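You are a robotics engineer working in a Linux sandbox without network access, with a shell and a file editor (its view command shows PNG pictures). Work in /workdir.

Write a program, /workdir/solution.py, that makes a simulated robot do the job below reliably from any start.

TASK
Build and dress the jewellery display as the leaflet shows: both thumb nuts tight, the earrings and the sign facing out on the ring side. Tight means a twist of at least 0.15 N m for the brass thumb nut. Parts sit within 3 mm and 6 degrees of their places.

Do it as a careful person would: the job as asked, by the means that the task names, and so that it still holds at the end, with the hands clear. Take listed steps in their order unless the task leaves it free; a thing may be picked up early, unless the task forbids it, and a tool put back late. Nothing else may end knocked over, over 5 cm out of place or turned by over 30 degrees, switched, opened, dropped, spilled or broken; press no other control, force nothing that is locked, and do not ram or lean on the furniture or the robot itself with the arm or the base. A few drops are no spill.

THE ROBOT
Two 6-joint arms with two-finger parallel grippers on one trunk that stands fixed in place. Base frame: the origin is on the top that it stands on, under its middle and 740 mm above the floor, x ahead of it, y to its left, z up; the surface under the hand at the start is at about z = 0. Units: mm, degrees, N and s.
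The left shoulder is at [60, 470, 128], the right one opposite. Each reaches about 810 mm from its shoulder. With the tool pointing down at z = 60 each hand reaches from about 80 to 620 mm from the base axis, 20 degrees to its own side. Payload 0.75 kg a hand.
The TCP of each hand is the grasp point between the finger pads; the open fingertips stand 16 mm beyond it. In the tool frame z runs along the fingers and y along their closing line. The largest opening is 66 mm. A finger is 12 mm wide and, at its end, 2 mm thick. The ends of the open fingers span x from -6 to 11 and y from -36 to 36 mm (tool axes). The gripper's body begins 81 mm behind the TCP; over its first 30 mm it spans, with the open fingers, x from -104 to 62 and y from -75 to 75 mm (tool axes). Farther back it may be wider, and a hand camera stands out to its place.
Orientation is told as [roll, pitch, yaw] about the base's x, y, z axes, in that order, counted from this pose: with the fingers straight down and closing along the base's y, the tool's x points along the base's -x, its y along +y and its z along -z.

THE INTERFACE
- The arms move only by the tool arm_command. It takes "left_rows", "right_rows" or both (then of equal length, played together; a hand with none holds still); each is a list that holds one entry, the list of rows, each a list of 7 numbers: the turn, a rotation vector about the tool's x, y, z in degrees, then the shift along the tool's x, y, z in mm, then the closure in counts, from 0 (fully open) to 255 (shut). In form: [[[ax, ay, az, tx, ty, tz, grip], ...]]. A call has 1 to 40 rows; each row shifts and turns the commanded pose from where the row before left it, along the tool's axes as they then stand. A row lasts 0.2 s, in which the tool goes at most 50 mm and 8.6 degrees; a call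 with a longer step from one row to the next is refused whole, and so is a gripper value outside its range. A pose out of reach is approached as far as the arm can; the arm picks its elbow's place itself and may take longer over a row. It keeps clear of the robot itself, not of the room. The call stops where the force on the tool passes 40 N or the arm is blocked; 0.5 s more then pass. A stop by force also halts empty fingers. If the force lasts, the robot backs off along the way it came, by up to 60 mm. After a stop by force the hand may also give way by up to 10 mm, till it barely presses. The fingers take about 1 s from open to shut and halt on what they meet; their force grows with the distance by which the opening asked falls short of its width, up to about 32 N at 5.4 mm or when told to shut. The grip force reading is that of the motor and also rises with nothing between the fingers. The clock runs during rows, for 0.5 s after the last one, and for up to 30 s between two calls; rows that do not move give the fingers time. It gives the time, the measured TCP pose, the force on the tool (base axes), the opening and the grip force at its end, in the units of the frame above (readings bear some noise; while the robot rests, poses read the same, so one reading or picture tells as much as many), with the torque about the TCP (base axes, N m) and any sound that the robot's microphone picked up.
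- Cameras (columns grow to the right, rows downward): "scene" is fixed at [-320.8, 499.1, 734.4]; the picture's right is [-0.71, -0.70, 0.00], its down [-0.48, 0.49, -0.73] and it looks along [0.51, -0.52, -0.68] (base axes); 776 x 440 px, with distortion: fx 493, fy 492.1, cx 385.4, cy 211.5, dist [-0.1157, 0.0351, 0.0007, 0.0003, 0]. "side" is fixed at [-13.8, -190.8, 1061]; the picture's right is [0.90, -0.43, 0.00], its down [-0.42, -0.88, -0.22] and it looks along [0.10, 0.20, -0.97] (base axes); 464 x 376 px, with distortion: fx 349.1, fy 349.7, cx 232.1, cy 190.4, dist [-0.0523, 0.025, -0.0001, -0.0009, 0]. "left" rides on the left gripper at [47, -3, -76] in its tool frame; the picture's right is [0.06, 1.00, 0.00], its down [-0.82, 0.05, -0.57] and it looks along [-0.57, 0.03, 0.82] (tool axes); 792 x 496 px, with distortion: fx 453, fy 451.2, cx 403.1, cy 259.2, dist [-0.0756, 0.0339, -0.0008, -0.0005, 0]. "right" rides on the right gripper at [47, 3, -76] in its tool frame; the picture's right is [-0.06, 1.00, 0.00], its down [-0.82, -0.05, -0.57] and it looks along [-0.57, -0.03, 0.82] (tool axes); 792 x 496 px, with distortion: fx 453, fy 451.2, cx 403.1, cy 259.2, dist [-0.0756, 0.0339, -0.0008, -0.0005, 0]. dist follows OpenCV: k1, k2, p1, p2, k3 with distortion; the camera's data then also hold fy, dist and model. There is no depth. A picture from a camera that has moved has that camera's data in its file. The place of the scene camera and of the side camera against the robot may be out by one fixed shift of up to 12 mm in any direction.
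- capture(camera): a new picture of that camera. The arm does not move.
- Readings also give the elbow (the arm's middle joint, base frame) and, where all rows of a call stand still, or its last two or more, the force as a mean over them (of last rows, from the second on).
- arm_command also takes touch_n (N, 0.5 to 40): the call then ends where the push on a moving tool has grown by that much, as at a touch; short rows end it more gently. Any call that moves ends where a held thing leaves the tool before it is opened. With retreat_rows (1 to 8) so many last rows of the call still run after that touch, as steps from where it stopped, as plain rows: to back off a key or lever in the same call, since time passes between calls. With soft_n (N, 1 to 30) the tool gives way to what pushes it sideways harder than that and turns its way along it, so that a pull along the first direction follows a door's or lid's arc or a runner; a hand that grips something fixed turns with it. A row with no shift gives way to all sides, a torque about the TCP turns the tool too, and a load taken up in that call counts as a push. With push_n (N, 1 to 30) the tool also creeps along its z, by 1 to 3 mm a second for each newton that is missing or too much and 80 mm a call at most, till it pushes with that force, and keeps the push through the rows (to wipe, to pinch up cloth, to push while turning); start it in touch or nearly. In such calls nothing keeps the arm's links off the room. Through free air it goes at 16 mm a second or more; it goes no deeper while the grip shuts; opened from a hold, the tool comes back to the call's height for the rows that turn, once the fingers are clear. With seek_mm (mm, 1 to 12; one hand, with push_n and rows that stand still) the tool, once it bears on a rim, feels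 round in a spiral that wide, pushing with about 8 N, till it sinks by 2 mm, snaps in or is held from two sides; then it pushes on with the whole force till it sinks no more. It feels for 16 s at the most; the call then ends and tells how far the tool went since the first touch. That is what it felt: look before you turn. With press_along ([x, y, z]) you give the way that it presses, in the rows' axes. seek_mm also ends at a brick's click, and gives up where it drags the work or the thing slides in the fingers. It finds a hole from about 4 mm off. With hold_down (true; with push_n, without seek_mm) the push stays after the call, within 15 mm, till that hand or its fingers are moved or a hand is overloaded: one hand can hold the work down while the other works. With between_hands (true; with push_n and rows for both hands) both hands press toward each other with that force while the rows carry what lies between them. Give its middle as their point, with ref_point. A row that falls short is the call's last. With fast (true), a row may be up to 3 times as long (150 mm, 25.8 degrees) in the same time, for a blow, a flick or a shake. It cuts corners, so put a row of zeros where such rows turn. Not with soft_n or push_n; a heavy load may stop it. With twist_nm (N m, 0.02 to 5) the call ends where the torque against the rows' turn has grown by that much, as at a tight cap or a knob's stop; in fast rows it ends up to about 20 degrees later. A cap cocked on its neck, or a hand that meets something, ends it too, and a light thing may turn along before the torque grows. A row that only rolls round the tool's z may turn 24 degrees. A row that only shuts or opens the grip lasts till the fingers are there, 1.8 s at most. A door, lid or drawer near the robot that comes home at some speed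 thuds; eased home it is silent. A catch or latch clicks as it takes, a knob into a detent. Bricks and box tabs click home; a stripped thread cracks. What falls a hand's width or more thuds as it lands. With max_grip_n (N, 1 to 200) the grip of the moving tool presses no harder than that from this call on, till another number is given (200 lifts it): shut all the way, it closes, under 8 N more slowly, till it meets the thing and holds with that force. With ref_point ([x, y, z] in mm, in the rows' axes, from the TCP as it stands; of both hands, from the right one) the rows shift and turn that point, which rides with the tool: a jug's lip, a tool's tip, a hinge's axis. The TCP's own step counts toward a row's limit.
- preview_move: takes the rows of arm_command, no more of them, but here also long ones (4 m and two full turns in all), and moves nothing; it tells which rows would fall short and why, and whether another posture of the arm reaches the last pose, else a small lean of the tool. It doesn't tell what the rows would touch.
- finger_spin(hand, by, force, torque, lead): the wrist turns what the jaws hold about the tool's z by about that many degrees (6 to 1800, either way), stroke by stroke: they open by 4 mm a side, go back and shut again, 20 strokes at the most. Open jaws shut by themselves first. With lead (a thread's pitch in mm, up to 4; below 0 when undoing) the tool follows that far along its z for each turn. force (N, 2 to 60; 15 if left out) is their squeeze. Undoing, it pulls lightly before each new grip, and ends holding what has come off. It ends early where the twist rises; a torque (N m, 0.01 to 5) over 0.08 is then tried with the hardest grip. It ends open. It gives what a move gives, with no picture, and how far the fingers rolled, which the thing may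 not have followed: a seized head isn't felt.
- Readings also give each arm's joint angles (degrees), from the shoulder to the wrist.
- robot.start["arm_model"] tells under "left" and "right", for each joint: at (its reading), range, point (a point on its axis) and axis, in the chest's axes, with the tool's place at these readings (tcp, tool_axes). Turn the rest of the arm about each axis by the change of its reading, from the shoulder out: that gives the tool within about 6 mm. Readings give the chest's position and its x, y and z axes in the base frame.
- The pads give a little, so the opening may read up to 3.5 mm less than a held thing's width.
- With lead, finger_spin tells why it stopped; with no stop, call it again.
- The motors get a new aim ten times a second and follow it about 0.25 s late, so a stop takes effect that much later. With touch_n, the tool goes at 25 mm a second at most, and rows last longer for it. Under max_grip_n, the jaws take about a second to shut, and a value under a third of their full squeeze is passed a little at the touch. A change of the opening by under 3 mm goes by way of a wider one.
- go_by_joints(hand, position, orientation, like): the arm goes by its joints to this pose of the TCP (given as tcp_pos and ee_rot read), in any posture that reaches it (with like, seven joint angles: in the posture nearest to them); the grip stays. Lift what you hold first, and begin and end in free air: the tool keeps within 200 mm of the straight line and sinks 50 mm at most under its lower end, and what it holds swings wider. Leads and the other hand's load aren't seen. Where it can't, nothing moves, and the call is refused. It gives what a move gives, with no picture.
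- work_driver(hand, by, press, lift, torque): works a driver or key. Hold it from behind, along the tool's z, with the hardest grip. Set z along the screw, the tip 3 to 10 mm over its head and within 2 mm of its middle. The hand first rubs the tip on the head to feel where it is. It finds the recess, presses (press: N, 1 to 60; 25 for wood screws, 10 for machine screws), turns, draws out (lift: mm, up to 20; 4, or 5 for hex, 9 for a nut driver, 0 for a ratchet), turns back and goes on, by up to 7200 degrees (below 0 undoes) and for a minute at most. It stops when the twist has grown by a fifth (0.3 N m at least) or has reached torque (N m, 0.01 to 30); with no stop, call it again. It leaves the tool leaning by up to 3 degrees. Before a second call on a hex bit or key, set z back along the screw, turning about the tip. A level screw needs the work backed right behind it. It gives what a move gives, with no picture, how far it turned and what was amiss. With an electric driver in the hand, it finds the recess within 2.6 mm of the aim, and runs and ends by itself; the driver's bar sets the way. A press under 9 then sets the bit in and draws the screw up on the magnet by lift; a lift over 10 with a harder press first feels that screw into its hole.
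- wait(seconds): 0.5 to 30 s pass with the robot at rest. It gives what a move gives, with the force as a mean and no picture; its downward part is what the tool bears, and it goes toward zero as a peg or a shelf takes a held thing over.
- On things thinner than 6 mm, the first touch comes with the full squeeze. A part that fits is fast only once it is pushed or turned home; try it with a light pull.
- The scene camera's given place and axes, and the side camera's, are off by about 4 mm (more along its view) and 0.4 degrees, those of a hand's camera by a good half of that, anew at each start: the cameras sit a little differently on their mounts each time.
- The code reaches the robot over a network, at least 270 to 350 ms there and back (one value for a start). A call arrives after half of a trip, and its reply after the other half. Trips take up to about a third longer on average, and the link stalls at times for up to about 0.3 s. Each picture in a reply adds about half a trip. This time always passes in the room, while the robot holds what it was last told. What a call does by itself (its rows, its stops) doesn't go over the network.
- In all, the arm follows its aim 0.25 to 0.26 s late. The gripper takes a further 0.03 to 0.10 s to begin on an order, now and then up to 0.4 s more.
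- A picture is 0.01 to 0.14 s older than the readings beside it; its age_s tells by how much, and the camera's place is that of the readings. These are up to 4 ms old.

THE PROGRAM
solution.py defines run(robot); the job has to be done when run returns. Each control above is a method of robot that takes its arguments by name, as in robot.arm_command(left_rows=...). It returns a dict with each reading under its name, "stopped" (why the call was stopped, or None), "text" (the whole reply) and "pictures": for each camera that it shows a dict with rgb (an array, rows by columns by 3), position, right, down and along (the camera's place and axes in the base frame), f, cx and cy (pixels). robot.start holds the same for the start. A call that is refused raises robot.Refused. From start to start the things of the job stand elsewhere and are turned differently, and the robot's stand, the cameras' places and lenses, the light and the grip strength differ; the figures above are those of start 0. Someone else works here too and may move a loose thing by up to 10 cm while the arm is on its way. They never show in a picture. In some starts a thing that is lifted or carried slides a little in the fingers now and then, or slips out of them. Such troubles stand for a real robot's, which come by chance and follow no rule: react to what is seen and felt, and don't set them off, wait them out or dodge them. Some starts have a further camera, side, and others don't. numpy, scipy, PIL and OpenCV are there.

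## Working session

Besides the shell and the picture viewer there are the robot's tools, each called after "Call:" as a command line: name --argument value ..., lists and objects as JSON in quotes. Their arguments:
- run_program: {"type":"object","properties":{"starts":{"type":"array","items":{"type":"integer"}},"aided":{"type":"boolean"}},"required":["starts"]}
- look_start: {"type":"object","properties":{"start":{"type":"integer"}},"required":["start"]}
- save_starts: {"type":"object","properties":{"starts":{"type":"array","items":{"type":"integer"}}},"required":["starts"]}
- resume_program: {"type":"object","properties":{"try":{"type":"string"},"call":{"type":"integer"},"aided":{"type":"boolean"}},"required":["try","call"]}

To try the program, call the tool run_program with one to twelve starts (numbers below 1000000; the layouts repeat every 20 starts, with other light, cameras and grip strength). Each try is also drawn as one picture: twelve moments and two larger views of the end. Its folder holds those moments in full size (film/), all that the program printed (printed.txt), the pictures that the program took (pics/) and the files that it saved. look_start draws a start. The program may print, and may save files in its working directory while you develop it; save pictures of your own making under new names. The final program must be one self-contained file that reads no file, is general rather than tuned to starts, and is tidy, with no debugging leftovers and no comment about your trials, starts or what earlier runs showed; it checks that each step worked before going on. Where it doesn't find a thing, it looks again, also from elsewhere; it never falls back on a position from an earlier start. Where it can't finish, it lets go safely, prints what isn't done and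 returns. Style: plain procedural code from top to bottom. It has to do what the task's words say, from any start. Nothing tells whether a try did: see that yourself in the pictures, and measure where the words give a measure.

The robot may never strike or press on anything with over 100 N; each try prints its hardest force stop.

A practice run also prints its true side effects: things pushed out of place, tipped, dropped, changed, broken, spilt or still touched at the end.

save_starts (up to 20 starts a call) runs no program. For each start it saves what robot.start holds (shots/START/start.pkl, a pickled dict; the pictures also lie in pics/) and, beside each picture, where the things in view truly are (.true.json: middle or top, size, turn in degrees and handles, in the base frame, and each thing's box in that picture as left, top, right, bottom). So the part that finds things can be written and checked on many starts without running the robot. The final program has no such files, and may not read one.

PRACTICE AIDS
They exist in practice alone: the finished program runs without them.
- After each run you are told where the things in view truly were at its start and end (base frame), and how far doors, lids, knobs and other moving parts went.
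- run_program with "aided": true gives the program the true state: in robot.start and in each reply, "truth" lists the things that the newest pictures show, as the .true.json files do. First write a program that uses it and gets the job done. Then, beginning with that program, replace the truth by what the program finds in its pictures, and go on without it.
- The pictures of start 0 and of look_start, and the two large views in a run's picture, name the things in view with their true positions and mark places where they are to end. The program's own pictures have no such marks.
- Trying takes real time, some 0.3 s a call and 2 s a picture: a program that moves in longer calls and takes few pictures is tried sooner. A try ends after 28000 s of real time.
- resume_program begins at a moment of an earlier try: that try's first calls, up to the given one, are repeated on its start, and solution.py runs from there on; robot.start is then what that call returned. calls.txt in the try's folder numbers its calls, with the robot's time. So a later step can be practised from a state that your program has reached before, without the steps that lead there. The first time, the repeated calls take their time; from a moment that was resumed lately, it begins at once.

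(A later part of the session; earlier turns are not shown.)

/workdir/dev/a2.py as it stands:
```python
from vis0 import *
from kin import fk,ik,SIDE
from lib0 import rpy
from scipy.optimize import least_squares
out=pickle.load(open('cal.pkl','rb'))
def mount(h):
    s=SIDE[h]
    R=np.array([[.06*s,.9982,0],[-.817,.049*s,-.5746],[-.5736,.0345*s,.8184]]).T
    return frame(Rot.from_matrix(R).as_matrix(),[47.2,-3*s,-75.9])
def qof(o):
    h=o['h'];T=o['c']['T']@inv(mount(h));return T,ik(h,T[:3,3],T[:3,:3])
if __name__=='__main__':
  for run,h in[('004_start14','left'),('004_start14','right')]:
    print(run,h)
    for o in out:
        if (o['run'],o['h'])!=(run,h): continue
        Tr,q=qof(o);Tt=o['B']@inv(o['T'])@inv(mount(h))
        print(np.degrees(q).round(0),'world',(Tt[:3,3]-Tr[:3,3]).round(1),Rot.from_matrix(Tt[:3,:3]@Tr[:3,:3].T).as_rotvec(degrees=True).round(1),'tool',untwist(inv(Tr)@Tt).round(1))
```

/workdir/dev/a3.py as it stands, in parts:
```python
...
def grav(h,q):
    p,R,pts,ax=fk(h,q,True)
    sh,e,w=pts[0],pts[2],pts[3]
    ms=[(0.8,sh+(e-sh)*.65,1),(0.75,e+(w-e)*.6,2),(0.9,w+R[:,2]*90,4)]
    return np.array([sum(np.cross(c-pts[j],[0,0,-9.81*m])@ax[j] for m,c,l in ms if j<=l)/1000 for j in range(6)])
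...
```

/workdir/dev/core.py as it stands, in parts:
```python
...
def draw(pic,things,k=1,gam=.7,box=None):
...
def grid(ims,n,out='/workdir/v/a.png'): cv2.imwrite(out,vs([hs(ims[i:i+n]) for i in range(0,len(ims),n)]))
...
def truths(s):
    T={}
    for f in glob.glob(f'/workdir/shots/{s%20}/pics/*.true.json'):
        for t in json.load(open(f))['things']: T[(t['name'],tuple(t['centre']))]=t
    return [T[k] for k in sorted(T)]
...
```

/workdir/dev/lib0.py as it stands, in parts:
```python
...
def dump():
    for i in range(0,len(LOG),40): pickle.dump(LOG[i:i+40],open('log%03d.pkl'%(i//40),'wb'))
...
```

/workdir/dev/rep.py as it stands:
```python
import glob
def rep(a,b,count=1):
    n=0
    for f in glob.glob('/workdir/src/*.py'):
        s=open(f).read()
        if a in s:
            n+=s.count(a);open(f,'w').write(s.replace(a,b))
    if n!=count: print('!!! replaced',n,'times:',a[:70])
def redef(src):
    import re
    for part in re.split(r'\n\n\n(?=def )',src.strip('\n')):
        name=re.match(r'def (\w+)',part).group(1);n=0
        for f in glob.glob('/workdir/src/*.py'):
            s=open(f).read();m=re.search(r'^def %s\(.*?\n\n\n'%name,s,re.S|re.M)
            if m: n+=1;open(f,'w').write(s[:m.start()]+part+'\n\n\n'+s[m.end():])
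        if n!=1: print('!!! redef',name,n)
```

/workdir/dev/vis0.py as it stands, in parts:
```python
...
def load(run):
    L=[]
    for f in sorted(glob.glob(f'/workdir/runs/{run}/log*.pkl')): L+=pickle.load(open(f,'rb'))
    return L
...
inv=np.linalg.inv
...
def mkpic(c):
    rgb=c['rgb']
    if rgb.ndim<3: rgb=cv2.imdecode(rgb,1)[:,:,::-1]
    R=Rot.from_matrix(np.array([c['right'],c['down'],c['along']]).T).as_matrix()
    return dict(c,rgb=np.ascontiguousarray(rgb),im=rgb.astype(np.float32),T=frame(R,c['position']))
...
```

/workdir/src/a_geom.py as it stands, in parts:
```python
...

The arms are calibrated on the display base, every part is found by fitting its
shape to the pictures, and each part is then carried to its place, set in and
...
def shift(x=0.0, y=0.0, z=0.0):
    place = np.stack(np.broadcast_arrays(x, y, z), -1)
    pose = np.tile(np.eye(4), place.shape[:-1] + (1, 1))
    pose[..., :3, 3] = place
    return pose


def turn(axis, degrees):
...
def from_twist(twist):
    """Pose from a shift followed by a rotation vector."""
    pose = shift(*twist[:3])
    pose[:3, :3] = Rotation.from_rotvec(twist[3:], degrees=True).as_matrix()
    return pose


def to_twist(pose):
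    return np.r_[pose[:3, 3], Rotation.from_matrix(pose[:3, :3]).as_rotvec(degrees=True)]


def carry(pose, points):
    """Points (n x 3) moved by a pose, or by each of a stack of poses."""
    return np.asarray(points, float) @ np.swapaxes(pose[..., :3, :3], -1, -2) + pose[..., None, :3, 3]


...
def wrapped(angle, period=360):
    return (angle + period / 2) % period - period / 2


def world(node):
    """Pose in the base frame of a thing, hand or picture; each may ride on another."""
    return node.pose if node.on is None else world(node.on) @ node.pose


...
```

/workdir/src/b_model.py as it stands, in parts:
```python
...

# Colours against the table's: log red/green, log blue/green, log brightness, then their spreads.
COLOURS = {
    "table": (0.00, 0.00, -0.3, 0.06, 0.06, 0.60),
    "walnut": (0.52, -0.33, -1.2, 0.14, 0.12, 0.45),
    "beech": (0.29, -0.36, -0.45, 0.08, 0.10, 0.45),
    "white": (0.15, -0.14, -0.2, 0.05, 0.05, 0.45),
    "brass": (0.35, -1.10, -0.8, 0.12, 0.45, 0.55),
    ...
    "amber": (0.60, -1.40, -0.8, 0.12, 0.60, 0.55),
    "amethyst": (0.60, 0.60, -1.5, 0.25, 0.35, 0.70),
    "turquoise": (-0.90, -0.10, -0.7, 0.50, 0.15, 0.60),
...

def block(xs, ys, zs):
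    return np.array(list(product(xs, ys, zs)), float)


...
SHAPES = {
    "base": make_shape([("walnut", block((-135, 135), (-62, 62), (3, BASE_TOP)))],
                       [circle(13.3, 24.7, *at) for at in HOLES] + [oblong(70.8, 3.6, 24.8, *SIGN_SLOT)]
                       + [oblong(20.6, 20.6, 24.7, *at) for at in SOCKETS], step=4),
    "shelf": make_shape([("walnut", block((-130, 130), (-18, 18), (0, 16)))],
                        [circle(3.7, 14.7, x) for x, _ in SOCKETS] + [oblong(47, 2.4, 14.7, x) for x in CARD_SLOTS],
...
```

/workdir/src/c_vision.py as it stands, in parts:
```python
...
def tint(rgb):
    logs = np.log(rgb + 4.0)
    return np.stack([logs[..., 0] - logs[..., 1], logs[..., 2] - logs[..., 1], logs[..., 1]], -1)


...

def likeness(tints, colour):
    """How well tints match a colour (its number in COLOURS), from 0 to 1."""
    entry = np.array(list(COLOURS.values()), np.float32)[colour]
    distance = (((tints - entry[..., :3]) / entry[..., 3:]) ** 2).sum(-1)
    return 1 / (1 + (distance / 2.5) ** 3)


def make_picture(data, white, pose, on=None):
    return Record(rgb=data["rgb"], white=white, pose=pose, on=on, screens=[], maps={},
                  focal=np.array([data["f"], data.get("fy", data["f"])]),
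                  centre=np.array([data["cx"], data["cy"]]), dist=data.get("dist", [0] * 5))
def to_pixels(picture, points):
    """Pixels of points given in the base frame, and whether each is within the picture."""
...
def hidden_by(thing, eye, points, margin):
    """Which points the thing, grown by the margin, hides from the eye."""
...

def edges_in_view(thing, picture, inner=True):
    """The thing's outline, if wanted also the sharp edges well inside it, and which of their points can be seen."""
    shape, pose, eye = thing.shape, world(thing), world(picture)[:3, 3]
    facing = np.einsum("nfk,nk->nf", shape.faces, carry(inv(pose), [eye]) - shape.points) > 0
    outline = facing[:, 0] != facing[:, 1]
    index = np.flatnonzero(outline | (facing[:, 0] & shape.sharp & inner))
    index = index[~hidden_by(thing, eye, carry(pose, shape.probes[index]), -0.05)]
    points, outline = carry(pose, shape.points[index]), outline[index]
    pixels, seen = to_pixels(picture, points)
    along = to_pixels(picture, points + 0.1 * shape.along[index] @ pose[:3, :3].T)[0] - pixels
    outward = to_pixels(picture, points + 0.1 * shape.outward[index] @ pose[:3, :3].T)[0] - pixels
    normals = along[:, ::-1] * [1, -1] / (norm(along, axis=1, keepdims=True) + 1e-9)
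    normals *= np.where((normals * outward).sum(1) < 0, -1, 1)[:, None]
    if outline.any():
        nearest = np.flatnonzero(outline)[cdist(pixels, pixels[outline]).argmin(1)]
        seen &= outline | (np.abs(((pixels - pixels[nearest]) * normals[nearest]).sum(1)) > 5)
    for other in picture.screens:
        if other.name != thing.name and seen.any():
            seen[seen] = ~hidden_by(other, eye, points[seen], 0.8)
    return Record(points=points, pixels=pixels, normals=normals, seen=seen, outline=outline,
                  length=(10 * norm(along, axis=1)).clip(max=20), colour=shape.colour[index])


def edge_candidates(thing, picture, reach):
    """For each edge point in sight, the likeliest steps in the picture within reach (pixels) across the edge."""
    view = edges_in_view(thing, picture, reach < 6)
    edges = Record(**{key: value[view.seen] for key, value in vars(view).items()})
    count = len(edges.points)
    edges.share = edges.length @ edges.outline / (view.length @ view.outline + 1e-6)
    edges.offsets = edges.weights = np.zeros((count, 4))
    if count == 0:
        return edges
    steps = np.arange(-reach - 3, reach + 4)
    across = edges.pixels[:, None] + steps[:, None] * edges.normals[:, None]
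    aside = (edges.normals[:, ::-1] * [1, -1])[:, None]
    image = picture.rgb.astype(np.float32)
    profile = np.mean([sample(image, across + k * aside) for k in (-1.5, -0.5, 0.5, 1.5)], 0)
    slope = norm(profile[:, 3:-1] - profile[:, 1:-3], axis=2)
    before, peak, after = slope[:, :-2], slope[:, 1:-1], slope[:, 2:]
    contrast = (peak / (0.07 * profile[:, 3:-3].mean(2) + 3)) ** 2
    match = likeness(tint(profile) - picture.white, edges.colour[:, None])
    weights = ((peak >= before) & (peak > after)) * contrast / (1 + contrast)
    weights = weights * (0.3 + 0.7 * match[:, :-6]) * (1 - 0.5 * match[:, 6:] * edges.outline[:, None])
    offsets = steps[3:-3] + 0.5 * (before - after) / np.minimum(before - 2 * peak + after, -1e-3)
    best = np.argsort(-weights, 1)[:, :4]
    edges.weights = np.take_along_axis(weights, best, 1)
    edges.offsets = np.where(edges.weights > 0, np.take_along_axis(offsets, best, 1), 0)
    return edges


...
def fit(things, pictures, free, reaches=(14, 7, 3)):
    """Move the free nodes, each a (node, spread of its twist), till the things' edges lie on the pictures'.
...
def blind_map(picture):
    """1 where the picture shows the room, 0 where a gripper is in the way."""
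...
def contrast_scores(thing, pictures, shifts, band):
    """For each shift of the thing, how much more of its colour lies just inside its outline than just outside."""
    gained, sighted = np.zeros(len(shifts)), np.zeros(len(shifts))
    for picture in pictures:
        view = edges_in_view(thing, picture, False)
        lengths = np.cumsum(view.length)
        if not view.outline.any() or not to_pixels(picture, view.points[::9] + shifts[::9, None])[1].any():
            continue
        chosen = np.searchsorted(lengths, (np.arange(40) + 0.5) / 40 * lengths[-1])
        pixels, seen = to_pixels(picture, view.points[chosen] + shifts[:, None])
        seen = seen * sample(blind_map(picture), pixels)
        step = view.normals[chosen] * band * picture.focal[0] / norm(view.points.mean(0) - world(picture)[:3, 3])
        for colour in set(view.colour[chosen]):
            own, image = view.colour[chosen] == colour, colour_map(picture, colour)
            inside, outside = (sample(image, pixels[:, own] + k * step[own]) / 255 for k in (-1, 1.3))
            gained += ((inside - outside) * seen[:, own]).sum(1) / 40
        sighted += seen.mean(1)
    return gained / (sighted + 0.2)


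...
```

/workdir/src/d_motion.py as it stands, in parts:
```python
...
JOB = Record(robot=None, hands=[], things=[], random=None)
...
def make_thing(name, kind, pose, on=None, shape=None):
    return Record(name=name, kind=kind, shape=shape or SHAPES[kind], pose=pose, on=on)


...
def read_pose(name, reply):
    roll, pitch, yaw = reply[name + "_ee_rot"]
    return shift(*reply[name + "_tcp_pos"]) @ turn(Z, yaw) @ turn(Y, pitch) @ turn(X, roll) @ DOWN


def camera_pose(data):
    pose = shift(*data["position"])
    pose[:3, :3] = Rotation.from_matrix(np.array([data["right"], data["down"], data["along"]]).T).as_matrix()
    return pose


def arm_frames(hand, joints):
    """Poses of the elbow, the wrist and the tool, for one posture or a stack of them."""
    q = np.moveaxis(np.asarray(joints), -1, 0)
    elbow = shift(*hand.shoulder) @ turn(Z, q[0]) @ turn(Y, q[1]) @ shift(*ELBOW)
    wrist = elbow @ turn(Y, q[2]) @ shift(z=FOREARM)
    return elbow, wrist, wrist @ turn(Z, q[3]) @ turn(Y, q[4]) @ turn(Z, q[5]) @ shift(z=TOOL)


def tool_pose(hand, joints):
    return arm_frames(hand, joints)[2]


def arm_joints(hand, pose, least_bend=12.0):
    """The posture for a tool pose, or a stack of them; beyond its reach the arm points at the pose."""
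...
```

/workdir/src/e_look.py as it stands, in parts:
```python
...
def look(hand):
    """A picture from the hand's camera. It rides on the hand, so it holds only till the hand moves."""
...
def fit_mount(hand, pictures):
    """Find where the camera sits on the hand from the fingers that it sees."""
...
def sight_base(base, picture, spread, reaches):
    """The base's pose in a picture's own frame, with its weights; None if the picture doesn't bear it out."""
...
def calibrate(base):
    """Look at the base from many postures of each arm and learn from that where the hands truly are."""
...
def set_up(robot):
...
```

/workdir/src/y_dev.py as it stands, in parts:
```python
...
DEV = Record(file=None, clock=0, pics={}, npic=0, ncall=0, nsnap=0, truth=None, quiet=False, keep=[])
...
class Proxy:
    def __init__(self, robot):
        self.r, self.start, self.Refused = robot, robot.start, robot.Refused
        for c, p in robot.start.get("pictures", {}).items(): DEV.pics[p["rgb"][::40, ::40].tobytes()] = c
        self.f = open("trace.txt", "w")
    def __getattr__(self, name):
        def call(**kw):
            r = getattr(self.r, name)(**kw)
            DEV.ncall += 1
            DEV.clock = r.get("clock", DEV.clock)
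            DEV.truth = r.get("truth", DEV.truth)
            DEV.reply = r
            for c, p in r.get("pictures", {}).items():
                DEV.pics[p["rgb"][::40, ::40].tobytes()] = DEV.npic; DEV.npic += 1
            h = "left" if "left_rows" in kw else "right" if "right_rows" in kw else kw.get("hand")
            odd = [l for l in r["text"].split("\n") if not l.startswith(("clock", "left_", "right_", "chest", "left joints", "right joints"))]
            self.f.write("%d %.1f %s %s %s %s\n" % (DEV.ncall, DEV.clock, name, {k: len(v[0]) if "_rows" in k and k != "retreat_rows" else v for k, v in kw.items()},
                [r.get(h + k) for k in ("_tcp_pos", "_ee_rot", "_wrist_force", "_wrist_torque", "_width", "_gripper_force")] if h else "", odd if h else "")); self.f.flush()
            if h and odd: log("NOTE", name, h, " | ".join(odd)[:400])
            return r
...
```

```bash
cd /workdir; cut -c1-260 runs/009_start11/log.txt
```

```text
   5.2 c3 p1 spot [132.45 207.19] [437.96  19.73 -26.34   1.52  -4.35 104.54]
   5.2 c3 p1 sight left 0.90 0.78 [-0.61 -0.26 -0.5  -0.22 -0.11  0.06]
   5.2 c3 p1 adjust [420.48  -4.52 104.52   0.    -2.11  -1.02  -3.1    0.12  -0.53  -0.01   0.01  -0.03   0.     0.     0.     0.     0.     0.     0.     0.     0.     0.    -0.     0.    -0.    -0.    -0.  ] 0.75
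  14.8 c5 p2 sight left 0.79 1.00 [ -7.63 -18.86  10.11  -2.02   0.69   3.5 ]
  14.8 c5 p2 adjust [427.54 -18.46 105.75   0.    -1.93   0.24  -3.41  -2.88  -0.17  -0.29  -0.15  -0.16  -0.13   0.12   0.03   0.     0.     0.     0.     0.     0.     0.    -0.     0.    -0.    -0.    -0.  ] 1.42
  18.9 c7 p3 sight left 0.90 0.80 [10.88 10.07 16.32 -0.99 -0.08 -0.84]
  18.9 c7 p3 adjust [421.3  -22.69 104.29  -0.25  -0.36  -0.57  -3.17  -3.53   0.42  -0.05   0.04  -1.21   0.54   0.1    0.06   0.     0.     0.     0.     0.     0.     0.    -0.     0.    -0.     0.     0.  ] 6.92
  30.3 c10 p4 sight left 0.82 1.00 [10.45  3.18  5.34 -2.12  0.39  0.56]
  30.3 c10 p4 adjust [419.6  -17.34 105.47  -0.02   0.09  -0.87  -3.56  -3.48  -0.35  -0.96  -0.08  -1.22   0.27   0.03   0.     0.     0.     0.     0.     0.     0.     0.    -0.    -0.    -0.    -0.     0.  ] 7.84
  33.8 c12 p5 sight left 0.79 0.94 [ 3.23 -3.79 -6.19 -1.44  0.56 -0.13]
  33.8 c12 p5 adjust [421.58 -17.16 105.44  -0.2    0.82  -1.58  -3.1   -3.51  -0.54  -0.95  -0.27  -1.5    0.31  -0.09  -0.03   0.     0.     0.     0.     0.     0.     0.     0.    -0.     0.    -0.     0.  ] 8.73
  42.2 c14 p6 sight left 0.69 0.92 [ 0.54  8.31  2.23 -0.94  0.07 -0.28]
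  42.2 c14 p6 adjust [419.01 -17.19 104.99  -0.21   0.61  -1.49  -3.22  -3.31  -0.11  -0.17   0.14  -0.09   0.38   0.07   0.03   0.     0.     0.     0.     0.     0.     0.    -0.     0.    -0.    -0.    -0.  ] 8.84
  47.9 c16 p7 sight left 0.91 0.76 [ 1.24 -0.25  1.54 -0.93 -0.06 -0.1 ]
  47.9 c16 p7 adjust [420.45 -15.4  105.25  -0.03   0.65  -1.5   -3.21  -3.25  -0.23  -0.22   0.07  -0.1    0.35   0.06   0.02   0.     0.     0.     0.     0.     0.    -0.    -0.    -0.    -0.     0.     0.  ] 8.55
  51.1 c18 p8 sight left 0.86 0.75 [-0.84  1.63  2.66 -1.41  0.2  -0.01]
  51.1 c18 p8 adjust [417.92 -15.95 105.34  -0.15   0.53  -1.34  -3.27  -3.24  -0.44  -0.2    0.04   0.22   0.36  -0.06  -0.01   0.     0.     0.     0.     0.     0.    -0.     0.    -0.     0.     0.     0.  ] 8.24
  51.1 c18 p8 adjust [417.62 -15.47 105.29  -0.14   0.5   -1.29  -3.29  -3.21  -0.41  -0.32   0.08   0.12   0.37  -0.     0.     0.     0.     0.     0.     0.     0.     0.    -0.     0.    -0.    -0.    -0.  ] 8.32
  61.9 c21 p9 spot [143.85 210.77] [405.84  11.47   0.69   9.42   4.4  102.87]
  61.9 c21 p9 sight right 0.88 0.94 [-0.    0.04  0.01  0.01 -0.02  0.  ]
  61.9 c21 p9 adjust [444.44   4.46 108.51   3.03   0.57  -1.4   -3.28  -3.22  -0.46  -0.22  -0.51   0.16   0.29  -0.01  -0.     0.42  -0.15   0.15  -5.17  -2.97  -7.85  -0.01  -0.03  -0.    -0.01   0.     0.  ] 7.97
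  70.7 c23 p10 sight right 0.69 0.84 [ 7.35 22.15 12.74 -0.84  1.82  2.12]
  70.7 c23 p10 adjust [427.66  -8.42 106.39   1.01   0.55  -1.37  -3.28  -3.21  -0.35  -0.29  -0.23   0.12   0.32   0.     0.01  -1.27   1.11  -1.32  -3.22  -0.56  -6.06   0.19   0.12   0.03   1.1   -0.39  -0.11] 8.59
  75.5 c25 p11 sight right 0.81 0.79 [-2.55 -7.51  3.97 -2.23  0.2  -1.12]
  75.5 c25 p11 adjust [424.19 -11.3  105.84   0.6    0.42  -1.26  -3.28  -3.18  -0.23  -0.06  -0.71   0.22   0.28   0.04   0.05  -0.76   0.53  -0.44  -3.66  -0.32  -5.09   0.25  -1.28   0.15   0.28  -0.12  -0.03] 8.23
  79.2 c27 p12 sight right 0.77 0.82 [-1.54  1.96 -3.45  0.59  0.32  0.15]
  79.2 c27 p12 adjust [423.08 -12.18 105.57   0.4    0.54  -1.38  -3.23  -3.2   -0.15  -0.17  -0.66   0.09   0.27   0.02   0.03  -0.91   0.23  -0.01  -3.51  -0.6   -4.9    0.15  -0.67  -0.05   0.15  -0.24  -0.05] 8.19
  87.8 c29 p13 sight right 0.69 1.00 [-10.47 -17.08 -19.04   0.04   0.35  -0.15]
  87.8 c29 p13 adjust [429.25  -7.16 106.46   1.2    0.47  -1.25  -3.27  -3.28  -0.23   0.02  -1.08  -0.07   0.21  -0.01   0.01  -0.71   0.15  -0.2   -3.49  -1.27  -5.79  -0.12  -3.01   0.27   0.28  -0.4   -0.08] 9.48
  91.3 c31 p14 sight right 0.80 0.78 [ 3.79  3.77  1.45 -0.76 -0.78  0.35]
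  91.3 c31 p14 adjust [428.39  -8.03 106.33   1.07   0.48  -1.26  -3.23  -3.28  -0.25   0.05  -1.1   -0.05   0.21  -0.01   0.02  -0.78   0.2   -0.12  -3.62  -0.97  -5.56   0.11  -3.33   0.52   0.3   -0.52  -0.11] 9.52
  98.8 c33 p15 sight right 0.74 0.87 [  1.65  -5.2  -12.36  -0.19   0.26   0.23]
  98.8 c33 p15 adjust [428.77  -7.5  106.38   1.15   0.44  -1.2   -3.28  -3.31  -0.21   0.06  -1.12  -0.11   0.21  -0.01   0.01  -0.65  -0.15  -0.23  -3.89  -1.03  -5.49   0.39  -3.61   0.44   0.25  -0.34  -0.07] 9.62
 103.5 c35 p16 sight right 0.72 0.86 [ 1.22 -1.82  4.18  2.38 -0.72  0.54]
 103.5 c35 p16 adjust [427.64  -8.91 106.39   0.96   0.59  -1.43  -3.27  -3.22  -0.37  -0.31  -0.48   0.18   0.29  -0.02  -0.01  -0.94  -0.06  -0.06  -3.47  -1.07  -5.77   0.55  -2.6    0.53   0.33  -0.16  -0.05] 9.98
 103.5 c35 p16 adjust [428.46  -8.07 106.39   1.08   0.56  -1.38  -3.26  -3.2   -0.29  -0.08  -0.96   0.03   0.22   0.     0.01  -0.79   0.09  -0.19  -3.57  -1.03  -5.55  -0.18  -4.02   0.31   0.05  -0.07  -0.07] 9.72
 103.5 c35 p16 survey 17 [807  17]
 175.9 c70 p33 SNAP 1 survey
 175.9 c70 p33 END cpu 8.30
```

```bash
cd /workdir/dev; ls ../runs/009_start11/pics | head -14 | tr '\n' ' '; cat ../runs/009_start11/pics/004_left.json | head -c 600; echo; cat >> core.py <<'E'
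def picfiles(run):
    return sorted([f for f in glob.glob(f'/workdir/runs/{run}/pics/*.png') if not os.path.basename(f).startswith('000')],key=lambda f:int(os.path.basename(f).split('_')[0]))
def picdata(f):
    d=json.load(open(f[:-4]+'.json'));d['rgb']=cv2.imread(f)[:,:,::-1].copy();return d
def loadsnap(run,n):
    files=picfiles(run)
    class U(pickle.Unpickler):
        def persistent_load(self,k):
            if k[0]=='shape': return SHAPES[k[1]]
            if k[0]=='rgb' and k[1] is not None: return cv2.imread(files[k[1]] if isinstance(k[1],int) else f'/workdir/runs/{run}/pics/000_{k[1]}.png')[:,:,::-1].copy()
    job,extra=U(open(f'/workdir/runs/{run}/snap{n:03d}.pkl','rb')).load()
    vars(JOB).update(vars(job))
    for e in extra:
        for p in e if isinstance(e,list) else [e]:
            if hasattr(p,'maps'): p.maps={}
    return extra
def named(n): return [t for t in JOB.things if t.name==n][0]
E
python - <<'E'
from core import *
loadsnap('009_start11',1);b=named('base');h=JOB.hands[0];ims=[]
for f in picfiles('009_start11')[:4]:
    d=picdata(f);JOB.robot=Record(capture=lambda camera:{'pictures':{camera:d}});p=look(h)
    s=make_thing('base','base',b.pose);fit([s],[p],[(s,[10,10,10,2,2,2])],(45,20,8,3));ims.append(draw(p,[s]));print(to_twist(s.pose),h.joints)
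grid(ims,2)
E
```

```text
000_left.json 000_left.png 000_right.json 000_right.png 000_scene.json 000_scene.png 000_side.json 000_side.png 004_left.json 004_left.png 007_left.json 007_left.png 009_left.json 009_left.png {"position": [213.8, 112.7, 357.8], "right": [0.1629, 0.9627, -0.2162], "down": [0.8728, -0.0385, 0.4865], "along": [0.46, -0.268, -0.8465], "f": 453.0, "cx": 403.1, "cy": 259.2, "fy": 451.2, "dist": [-0.0756, 0.0339, -0.0008, -0.0005, 0], "model": "radial", "age_s": 0.086}
[441.31 -19.27 -15.27  -1.29   0.5  106.11] [-56.57  10.41  67.14 -15.47  92.35 -46.2 ]
[435.67  -6.83  -8.96  -0.52  -0.43 106.32] [-71.02   4.34 107.33  58.16  30.78 134.24]
[429.89  -7.82  -0.34  -0.36  -1.56 106.1 ] [-52.58  46.84  24.89   6.43  84.88 160.04]
[426.91  -7.69   1.23  -0.94  -1.35 106.42] [-36.32   4.65 107.42 -65.25  36.17 -86.39]
```

View /workdir/v/a.png

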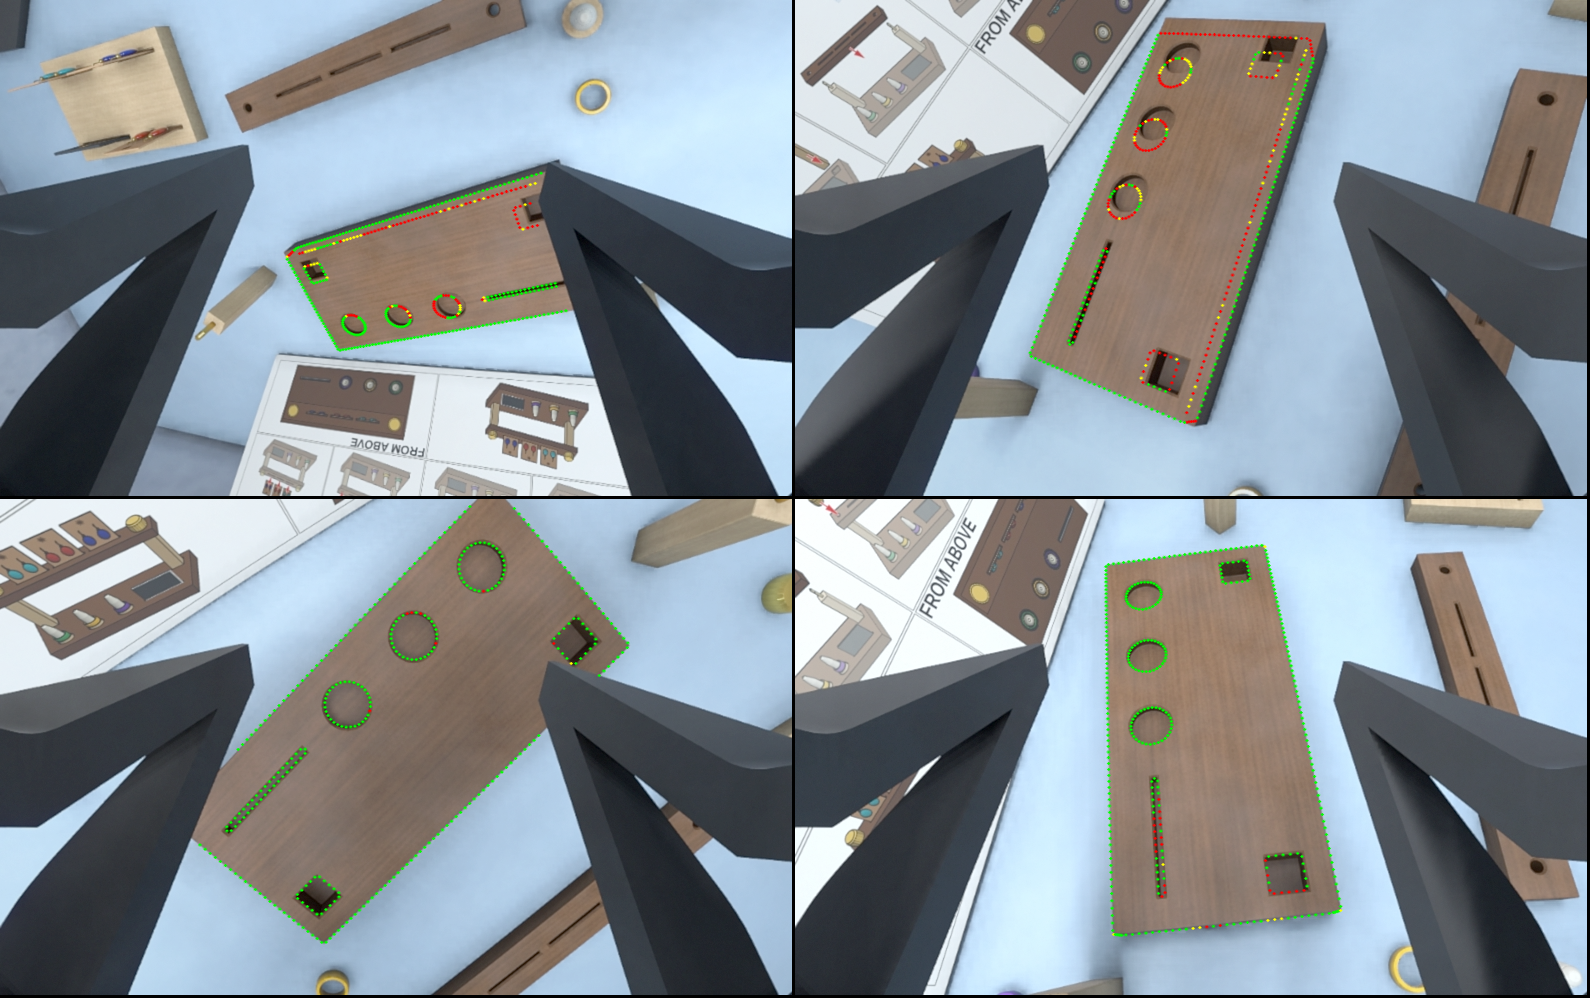

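```bash
cd /workdir/dev; cat >> core.py <<'E'
KIND={'display base':'base','slotted shelf':'shelf','ring cone':'cone','square post':'post','brass thumb nut':'nut','small sign':'sign','jade ring':'jade','amber ring':'amber','amethyst ring':'amethyst'}
def true_things(ts):
    out=[]
    for i,t in enumerate(ts):
        k=KIND.get(t['name']) or (t['name'].split()[0] if 'earring' in t['name'] else None)
        if k is None: continue
        if k not in SHAPES: k='card'
        out.append(make_thing(t['name']+str(i),k,shift(t['centre'][0],t['centre'][1],t['foot_top_z'][0])@turn(Z,t['yaw'])))
    return out
def pix_rays(p,step):
    H,W=p.rgb.shape[:2];g=np.stack(np.meshgrid(np.arange(0.,W,step),np.arange(0.,H,step)),-1)
    r=cv2.undistortPoints(((g-p.centre)/p.focal).reshape(-1,1,2),np.eye(3),np.array(p.dist,float))[:,0]
    return carry(world(p),900*np.c_[r,np.ones(len(r))]),g.shape[:2]
def gather(p,things,C):
    pts,sh=pix_rays(p,2);eye=world(p)[:3,3];M=[]
    for t in things:
        if norm(world(t)[:3,3]-eye)>480 or not to_pixels(p,carry(world(t),t.shape.points))[1].any(): continue
        cols=list(dict.fromkeys(t.shape.colour))
        for k,hl in enumerate(t.shape.hulls):
            s=make_thing('x','x',world(t),None,Record(**dict(vars(t.shape),hulls=[hl])))
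            m=hidden_by(s,eye,pts,0).reshape(sh);M.append((t,list(COLOURS)[cols[min(k,len(cols)-1)]],m))
    tot=sum(m.astype(int) for _,_,m in M);T=tint(cv2.GaussianBlur(p.rgb.astype(np.float32),(0,0),.8))[::2,::2]-p.white
    clear=cv2.erode(blind_map(p),np.ones((15,15),np.uint8))[::2,::2]>0
    for t,c,m in M:
        m=cv2.erode(np.uint8(m&(tot==1)&clear),np.ones((3,3),np.uint8))>0;v=T[m]
        if c in('jade','amber','amethyst'): v=v[norm(v[:,:2],axis=1)>.15]
        C.setdefault(c,[]).append(v[np.random.permutation(len(v))[:60]])
    return T,tot,clear,pts,sh
def scatter(C,out='/workdir/v/a.png'):
    col=dict(table=(255,200,120),walnut=(20,60,140),beech=(120,220,240),white=(255,255,255),brass=(0,200,160),kraft=(200,120,255),black=(128,128,128),jade=(0,255,0),amber=(0,120,255),amethyst=(255,0,200),turquoise=(255,255,0),carnelian=(0,0,255),lapis=(255,0,0))
    ims=[]
    for (i,j),(xr,yr) in zip(((0,1),(0,2),(1,2)),(((-1.2,1.4),(1,-2.2)),((-1.2,1.4),(.5,-2.7)),((-1.8,.8),(.5,-2.7)))):
        im=np.zeros((640,520,3),np.uint8)
        for v in np.arange(-3,2,.2):
            x=int((v-xr[0])*200);y=int((yr[0]-v)*200);cv2.line(im,(x,0),(x,640),(40,40,40));cv2.line(im,(0,y),(640,y),(40,40,40));cv2.putText(im,'%.1f'%v,(x,10),0,.3,(255,255,255));cv2.putText(im,'%.1f'%v,(0,y),0,.3,(255,255,255))
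        for c,v in C.items():
            v=np.vstack(v);v=v[np.random.permutation(len(v))[:3000]];x=((v[:,i]-xr[0])*200).astype(int).clip(0,519);y=((yr[0]-v[:,j])*200).astype(int).clip(0,639);im[y,x]=col[c]
        ims.append(im)
    grid(ims,3,out)
E
cat > c2.py <<'E'
from core import *
from vis0 import load,mkpic
Xc=pickle.load(open('X.pkl','rb'));C={}
for r,s in(('004_start14',14),('004_start25',25),('004_start0',0),('005_start0',0)):
    L=load(r);st=dict(L[0]);st['pictures']={k:mkpic(v) for k,v in st['pictures'].items()}
    set_up(Record(start=st));T=true_things(truths(s))
    for h in JOB.hands:
        if s==0 and h.side<0: continue
        x=Xc[r[4:],h.name];h.offsets=x[:6];h.mount=from_twist(x[18:24])@h.mount
        for d in L[1:][::1]:
            if h.name in d['pictures'] and np.random.rand()<.6:
                c=mkpic(d['pictures'][h.name]);JOB.robot.capture=lambda camera:{'pictures':{camera:c}};h.skews=[np.zeros(6)]*3
                gather(look(h),T,C)
scatter(C)
E
python c2.py
```

```text
(no output)
```

View /workdir/v/a.png

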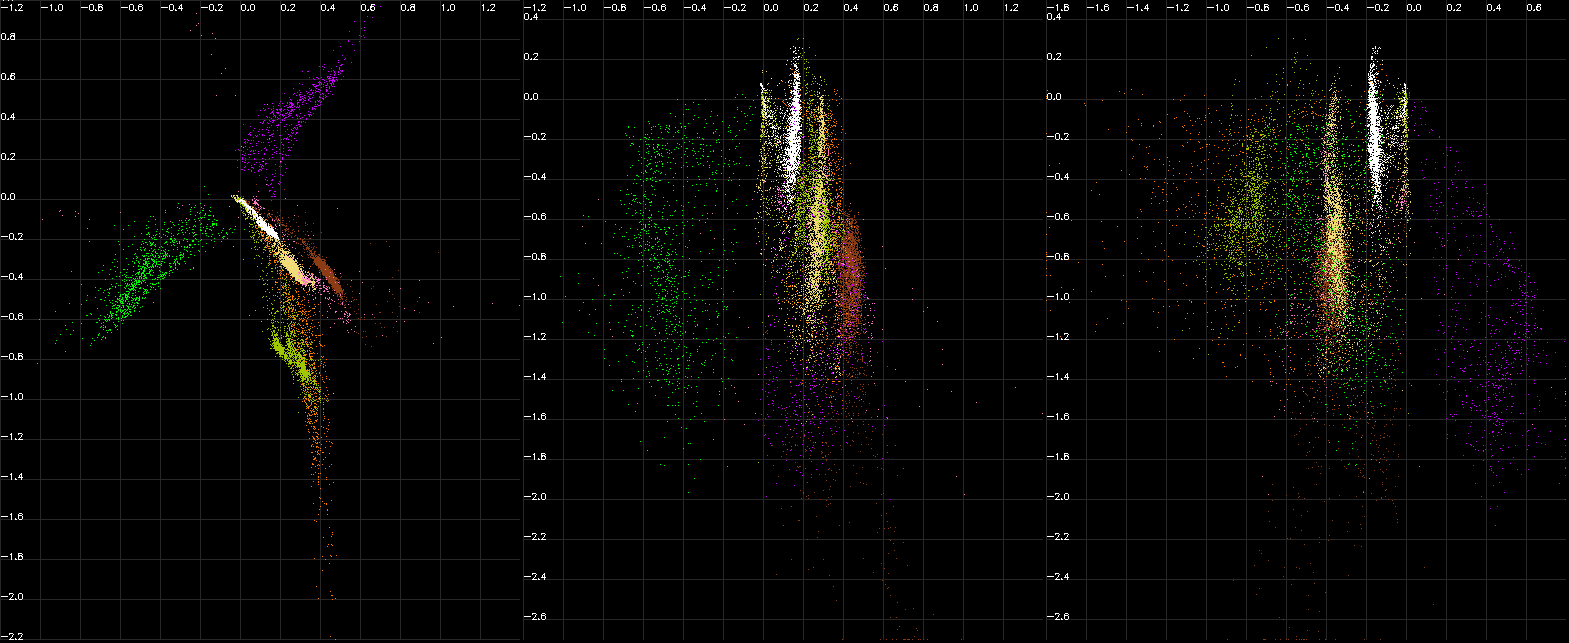

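```bash
cd /workdir/dev; python - <<'E'
from rep import *
import re
s=open('../src/b_model.py').read()
a=s.index('# Colours against');b=s.index('def block')
s=s[:a]+'''# Colours as they differ from the table's: the ranges of hue, of saturation and of log brightness.
COLOURS = {
    "table": (-180, 180, 0.0, 0.05, -1.0, 1.0),
    "walnut": (-45, -15, 0.08, 1.2, -4.0, -0.6),
    "beech": (-58, -51, 0.34, 0.58, -1.6, 0.4),
    "white": (-56, -44, 0.14, 0.28, -0.8, 1.0),
    "brass": (-80, -66, 0.42, 1.5, -1.8, 0.5),
    "kraft": (-52, -45, 0.48, 0.9, -1.6, 0.0),
    "black": (-180, 180, 0.0, 0.3, -5.0, -1.25),
    "jade": (-160, -125, 0.25, 2.0, -2.5, 0.2),
    "amber": (-82, -64, 0.55, 3.0, -1.6, 0.4),
    "amethyst": (35, 85, 0.22, 2.0, -3.0, 0.0),
    "turquoise": (168, 200, 0.3, 2.0, -2.0, 0.2),
    "carnelian": (-28, 0, 0.55, 2.5, -3.0, -0.3),
    "lapis": (92, 125, 0.35, 2.0, -3.0, -0.2),
}


'''+s[b:]
open('../src/b_model.py','w').write(s)
redef('''
def likeness(tints, colour):
    """How well tints, counted from the table's, match a colour (its number in COLOURS), from 0 to 1."""
    ranges = np.moveaxis(np.array(list(COLOURS.values()), np.float32)[colour], -1, 0)
    middle, half = (ranges[1::2] + ranges[::2]) / 2, (ranges[1::2] - ranges[::2]) / 2
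    hue, saturation = np.degrees(np.arctan2(tints[..., 1], tints[..., 0])), np.hypot(tints[..., 0], tints[..., 1])
    beyond = ((np.abs(wrapped(hue - middle[0])) - half[0]) * saturation / 2.0,
              (np.abs(saturation - middle[1]) - half[1]) / 0.05, (np.abs(tints[..., 2] - middle[2]) - half[2]) / 0.2)
    return np.exp(-sum(excess.clip(min=0) ** 2 for excess in beyond))
''')
rep("""    match = likeness(tint(profile) - picture.white, edges.colour[:, None])
""","""    tints = tint(profile) - picture.white
    own, table = likeness(tints, edges.colour[:, None]), likeness(tints, list(COLOURS).index("table"))
    change = np.maximum(own[:, :-6] * (1 - 0.6 * own[:, 6:]), 0.7 * (table[:, 6:] - table[:, :-6]))
    plausible = np.where(edges.outline[:, None], change, 1 - np.maximum(table[:, 6:], table[:, :-6]))
""")
rep("""contrast / (1 + contrast)
    weights = weights * (0.3 + 0.7 * match[:, :-6]) * (1 - 0.5 * match[:, 6:] * edges.outline[:, None])
""","""contrast / (1 + contrast) * (0.15 + 0.85 * plausible)
""")
rep('''def edges_in_view(thing, picture, inner=True):
    """The thing's outline, if wanted also the sharp edges well inside it, and which of their points can be seen."""''','''def edges_in_view(thing, picture, depth=np.inf):
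    """The thing's outline, its sharp edges at least that many pixels inside it, and which points can be seen."""''')
rep("shape.sharp & inner))","shape.sharp & (depth < np.inf)))")
rep(".sum(1)) > 5)",".sum(1)) > depth)")
rep("edges_in_view(thing, picture, reach < 6)","edges_in_view(thing, picture, max(4, reach / 3))")
rep("edges_in_view(thing, picture, False)","edges_in_view(thing, picture)")
rep("""            DEV.reply = r
""","""            DEV.reply = r
            pickle.dump((name, {k: v for k, v in r.items() if k != "pictures"}), self.g); self.g.flush()
""")
rep("""        self.f = open("trace.txt", "w")
""","""        self.f = open("trace.txt", "w"); self.g = open("replies.pkl", "wb")
        pickle.dump(("start", {k: v for k, v in robot.start.items() if k != "pictures"}), self.g)
""")
E
cat > t4.py <<'E'
from core import *
import core
run=sys.argv[1];s=int(run.split('start')[1])
st=pickle.load(open(f'/workdir/shots/{s}/start.pkl','rb')) if s<20 else dict(pickle.load(open(f'/workdir/runs/{run}/replies.pkl','rb'))[1],pictures={c:picdata(f'/workdir/runs/{run}/pics/000_{c}.png') for c in('left','right','scene')})
F={c:[f for f in picfiles(run) if c in os.path.basename(f)] for c in('left','right')}
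def capture(camera):
    d=picdata(F[camera].pop(0));h=JOB.hands[camera=='right'];h.reading=camera_pose(d)@inv(h.read_mount);return {'pictures':{camera:d}}
set_up(Record(start=st,capture=capture));core.travel=lambda h,q:0
LOGS=[];core.log=lambda *a:LOGS.append(a)
base = make_thing("base", "base", shift(360, 0));calibrate(base)
for a in LOGS:
    if a[0]=='sight': print(a[1],'%.2f %.2f'%a[2:4],a[4],end=' ')
    if a[0]=='adjust': print('%.2f'%a[2])
print(LOGS[-1][1])
E
python t4.py 009_start11
```

```text
left 0.97 0.75 [-0.05 -0.02 -0.05 -0.03 -0.01  0.  ] 0.26
left 0.97 1.00 [ 5.9  -2.29 -1.88 -0.17 -0.84  0.47] 0.43
left 0.97 0.80 [-2.64 -2.1   1.61 -0.41 -0.34 -0.44] 1.21
left 0.95 1.00 [ 0.09  0.34  1.05 -0.05  0.03 -0.06] 1.16
left 0.97 0.89 [ 0.49  0.43  0.13  0.21 -0.3   0.25] 1.20
left 0.97 0.91 [-0.51  1.21 -0.88 -0.1   0.05 -0.03] 1.29
left 0.96 0.76 [ 0.14  0.3   0.27  0.7  -0.32 -0.2 ] 1.34
left 0.97 0.76 [ 0.27  0.14 -0.59 -0.67  0.34  0.05] 1.34
1.40
right 0.96 0.93 [-0.01  0.01  0.01  0.01  0.   -0.  ] 1.36
right 0.97 0.84 [-2.64 -0.01 -0.14  0.71  0.68 -0.27] 1.40
right 0.95 0.78 [ 0.44  0.2   0.09  0.07 -0.09  0.03] 1.35
right 0.90 0.80 [-0.25  0.38 -0.55  0.28 -0.15 -0.  ] 1.32
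right 0.86 0.87 [ 0.24 -0.2   0.68  0.12  0.23 -0.06] 1.30
right 0.98 0.63 [-0.75 -0.04 -0.64  0.14 -0.17  0.09] 1.30
right 0.96 0.81 [ 0.52 -0.85  0.38  0.37 -0.08  0.16] 1.33
right 0.95 0.82 [ 0.06 -0.24  0.75  0.14  0.06 -0.07] 1.31
1.32
[414.58 -11.12 106.11   0.42  -0.01  -0.55  -3.82  -3.18  -0.81  -0.31  -0.15   0.8    0.11   0.01   0.01  -0.19   0.15   0.22  -3.55  -0.44  -4.68  -0.05  -0.11  -0.13   0.05  -0.02  -0.02]
```

```bash
cd /workdir/dev; cat > t5.py <<'E'
import core
_a=core.adjust_arms;SG=[]
def adj(b,s): SG[:]=s;_a(b,s)
core.adjust_arms=adj
import io,contextlib
with contextlib.redirect_stdout(io.StringIO()): exec(open('t4.py').read())
from a3 import grav
B=[t for t in true_things(truths(s)) if t.kind=='base'][0].pose
for h in JOB.hands:
  own=[g for g in SG if g.hand is h];Q=np.array([g.joints for g in own]);G=np.array([grav(h.name,np.radians(q)) for q in Q])
  for use in('','B','g','m'):
    def res(x):
        cams=shift(*h.shoulder)@from_twist(x[21:27])@shift(*-h.shoulder)@tool_pose(h,Q+x[:6]+G*x[15:21])@h.finger_mount@from_twist(x[6:12]);P=shift(*x[12:14])@B@turn(Z,x[14])
        return np.concatenate([g.weight@to_twist(inv(c@g.pose)@P) for g,c in zip(own,cams)]+[x[:6]/4,h.mount_weight@x[6:12],x[12:15]/(20 if 'B' in use else .3),x[15:21]/(2 if 'g' in use else 1e-3),x[21:27]/np.array([5,5,5,1,1,1])/(1 if 'm' in use else 1e-3)])
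    r=least_squares(res,np.zeros(27),method='lm');print(h.name,use,'%.0f'%(r.fun**2).sum(),r.x[:6],r.x[6:9],{'':'','B':r.x[12:15],'g':r.x[15:21],'m':r.x[21:27]}[use])
E
sed -n 1,12p a3.py; python t5.py 009_start11
```

```text
from a2 import *
def grav(h,q):
    p,R,pts,ax=fk(h,q,True)
    sh,e,w=pts[0],pts[2],pts[3]
    ms=[(0.8,sh+(e-sh)*.65,1),(0.75,e+(w-e)*.6,2),(0.9,w+R[:,2]*90,4)]
    return np.array([sum(np.cross(c-pts[j],[0,0,-9.81*m])@ax[j] for m,c,l in ms if j<=l)/1000 for j in range(6)])
def jres(h,q,r):
    p,R,pts,ax=fk(h,q,True)
    J=np.array([np.r_[np.cross(a,p-c)*np.pi/180,3*a] for a,c in zip(ax,pts)]).T
    return np.linalg.solve(J,r)
def run(O,use,verbose=False):
    h=O[0]['h']
left  1087 [ 0.3  -0.65  0.45 -3.92 -3.14 -1.02] [-1.22  0.9  -0.98] 
left B 133 [ 0.28  0.08 -0.69 -3.82 -3.14 -0.88] [-0.24 -0.2   0.9 ] [  7.77 -11.58  -0.97]
left g 766 [ 0.26 -2.36  2.45 -3.82 -3.29 -1.15] [-1.35  0.39 -0.37] [ 0.    0.15 -0.3   0.45  0.13  0.  ]
left m 140 [ 0.97  0.37 -0.71 -3.81 -3.15 -0.83] [-0.21 -0.16  0.73] [-13.87   7.07  -0.17  -0.3   -0.04   0.06]
right  109 [ 1.09  0.2   0.11 -3.57 -0.49 -4.57] [-0.02 -0.34  0.33] 
right B 59 [ 0.88  0.16  0.21 -3.56 -0.44 -4.53] [ 0.04 -0.13 -0.12] [ 0.07 -3.54  0.01]
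right g 66 [ 1.07  0.83 -0.2  -3.54 -0.47 -4.62] [-0.04 -0.14  0.15] [ 0.   -0.05  0.   -0.2  -0.01  0.  ]
right m 34 [ 1.   -0.04  0.26 -3.48 -0.42 -4.31] [ 0.22 -0.17 -0.21] [ 1.23  2.68 -1.89 -0.21 -0.32  0.06]
```

```bash
cd /workdir/dev; cat > t6.py <<'E'
from core import *
import core
from vis0 import load,mkpic
Xc=pickle.load(open('X.pkl','rb'));OUT=[];DEV.quiet=True
for r,s in(('004_start14',14),('004_start25',25),('004_start0',0)):
    L=load(r);st=dict(L[0]);st['pictures']={k:mkpic(v) for k,v in st['pictures'].items()}
    set_up(Record(start=st));B=[t for t in true_things(truths(s)) if t.kind=='base'][0]
    print(r,{tuple(t['centre'])+(t['yaw'],) for d in L for t in d.get('truth',[]) if 'base' in t['name']})
    for h in JOB.hands:
        x=Xc[r[4:],h.name];h.offsets=x[:6];own=[]
        cs=[(i,mkpic(d['pictures'][h.name])) for i,d in enumerate(L) if i and h.name in d['pictures']]
        fit_mount(h,[Record(rgb=c['rgb']) for i,c in cs[:6]])
        for i,c in cs:
            JOB.robot.capture=lambda camera:{'pictures':{camera:c}};h.skews=[np.zeros(6)]*3
            p=look(h);p.screens=h.body;g=sight_base(B,p,[10,10,10,3,3,3],(20,8,3,3))
            if g:
                prev=[arm_joints(h,read_pose(h.name,d),0) for d in L[:i] if h.name+'_tcp_pos' in d];g.prev=np.array(prev[-6:]);own.append(g)
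        h.lens=h.body=None;OUT.append((r,h,B.pose,own));print(len(own))
pickle.dump(OUT,open('sg.pkl','wb'))
E
python t6.py; cat > t7.py <<'E'
from core import *
from a3 import grav
def study(r,h,B,own,uses=('','B','g','k','b','l')):
  Q=np.array([g.joints for g in own]);G=np.array([grav(h.name,np.radians(q)) for q in Q]);D=[]
  for g in own:
      d=np.zeros(6)
      for s in np.diff(g.prev,axis=0): d=np.clip(d+s/.7,-1,1)
      D.append(d)
  for use in uses:
    def res(x):
        q=Q+x[:6]+G*x[15:21]+(Q-Q.mean(0))*x[21:27]/100+np.array(D)*x[27:33];e,w,t=arm_frames(h,q);t[:,:3,3]+=e[:,:3,:3]@x[33:36]+w[:,:3,:3]@x[36:39]
        cams=t@h.finger_mount@from_twist(x[6:12]);P=shift(*x[12:14])@B@turn(Z,x[14])
        return np.concatenate([g.weight@to_twist(inv(c@g.pose)@P) for g,c in zip(own,cams)]+[x[:6]/4,h.mount_weight@x[6:12],x[12:15]/(20 if 'B' in use else .3)]+[x[15+6*i:21+6*i]/(4 if k in use else 1e-3) for i,k in enumerate('gkbl')])
    z=least_squares(res,np.zeros(39),method='lm');print(r,h.name,use,'%.1f'%((z.fun**2).sum()/len(own)/6),z.x[:6],z.x[6:9],*[{'B':z.x[12:15],'g':z.x[15:21],'k':z.x[21:27],'b':z.x[27:33],'l':z.x[33:]}[u] for u in use])
if __name__=='__main__':
  for o in pickle.load(open('sg.pkl','rb')): study(*o,uses=('','B','Bg','Bb'))
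E
python t7.py
```

```text
004_start14 {(294.0, 54.0, 13.0, -91.0)}
27Traceback (most recent call last):
  File "/workdir/dev/t6.py", line 15, in <module>
    p=look(h);p.screens=h.body;g=sight_base(B,p,[10,10,10,3,3,3],(20,8,3,3))
  File "/workdir/src/e_look.py", line 17, in look
    picture.screens = JOB.things + hand.body + other_hand(hand).body
                      ~~~~~~~~~~~~~~~~~~~~~~~^~~~~~~~~~~~~~~~~~~~~~~
TypeError: can only concatenate list (not "NoneType") to list
Traceback (most recent call last):
  File "/workdir/dev/t7.py", line 16, in <module>
    for o in pickle.load(open('sg.pkl','rb')): study(*o,uses=('','B','Bg','Bb'))
                         ~~~~^^^^^^^^^^^^^^^
FileNotFoundError: [Errno 2] No such file or directory: 'sg.pkl'
```

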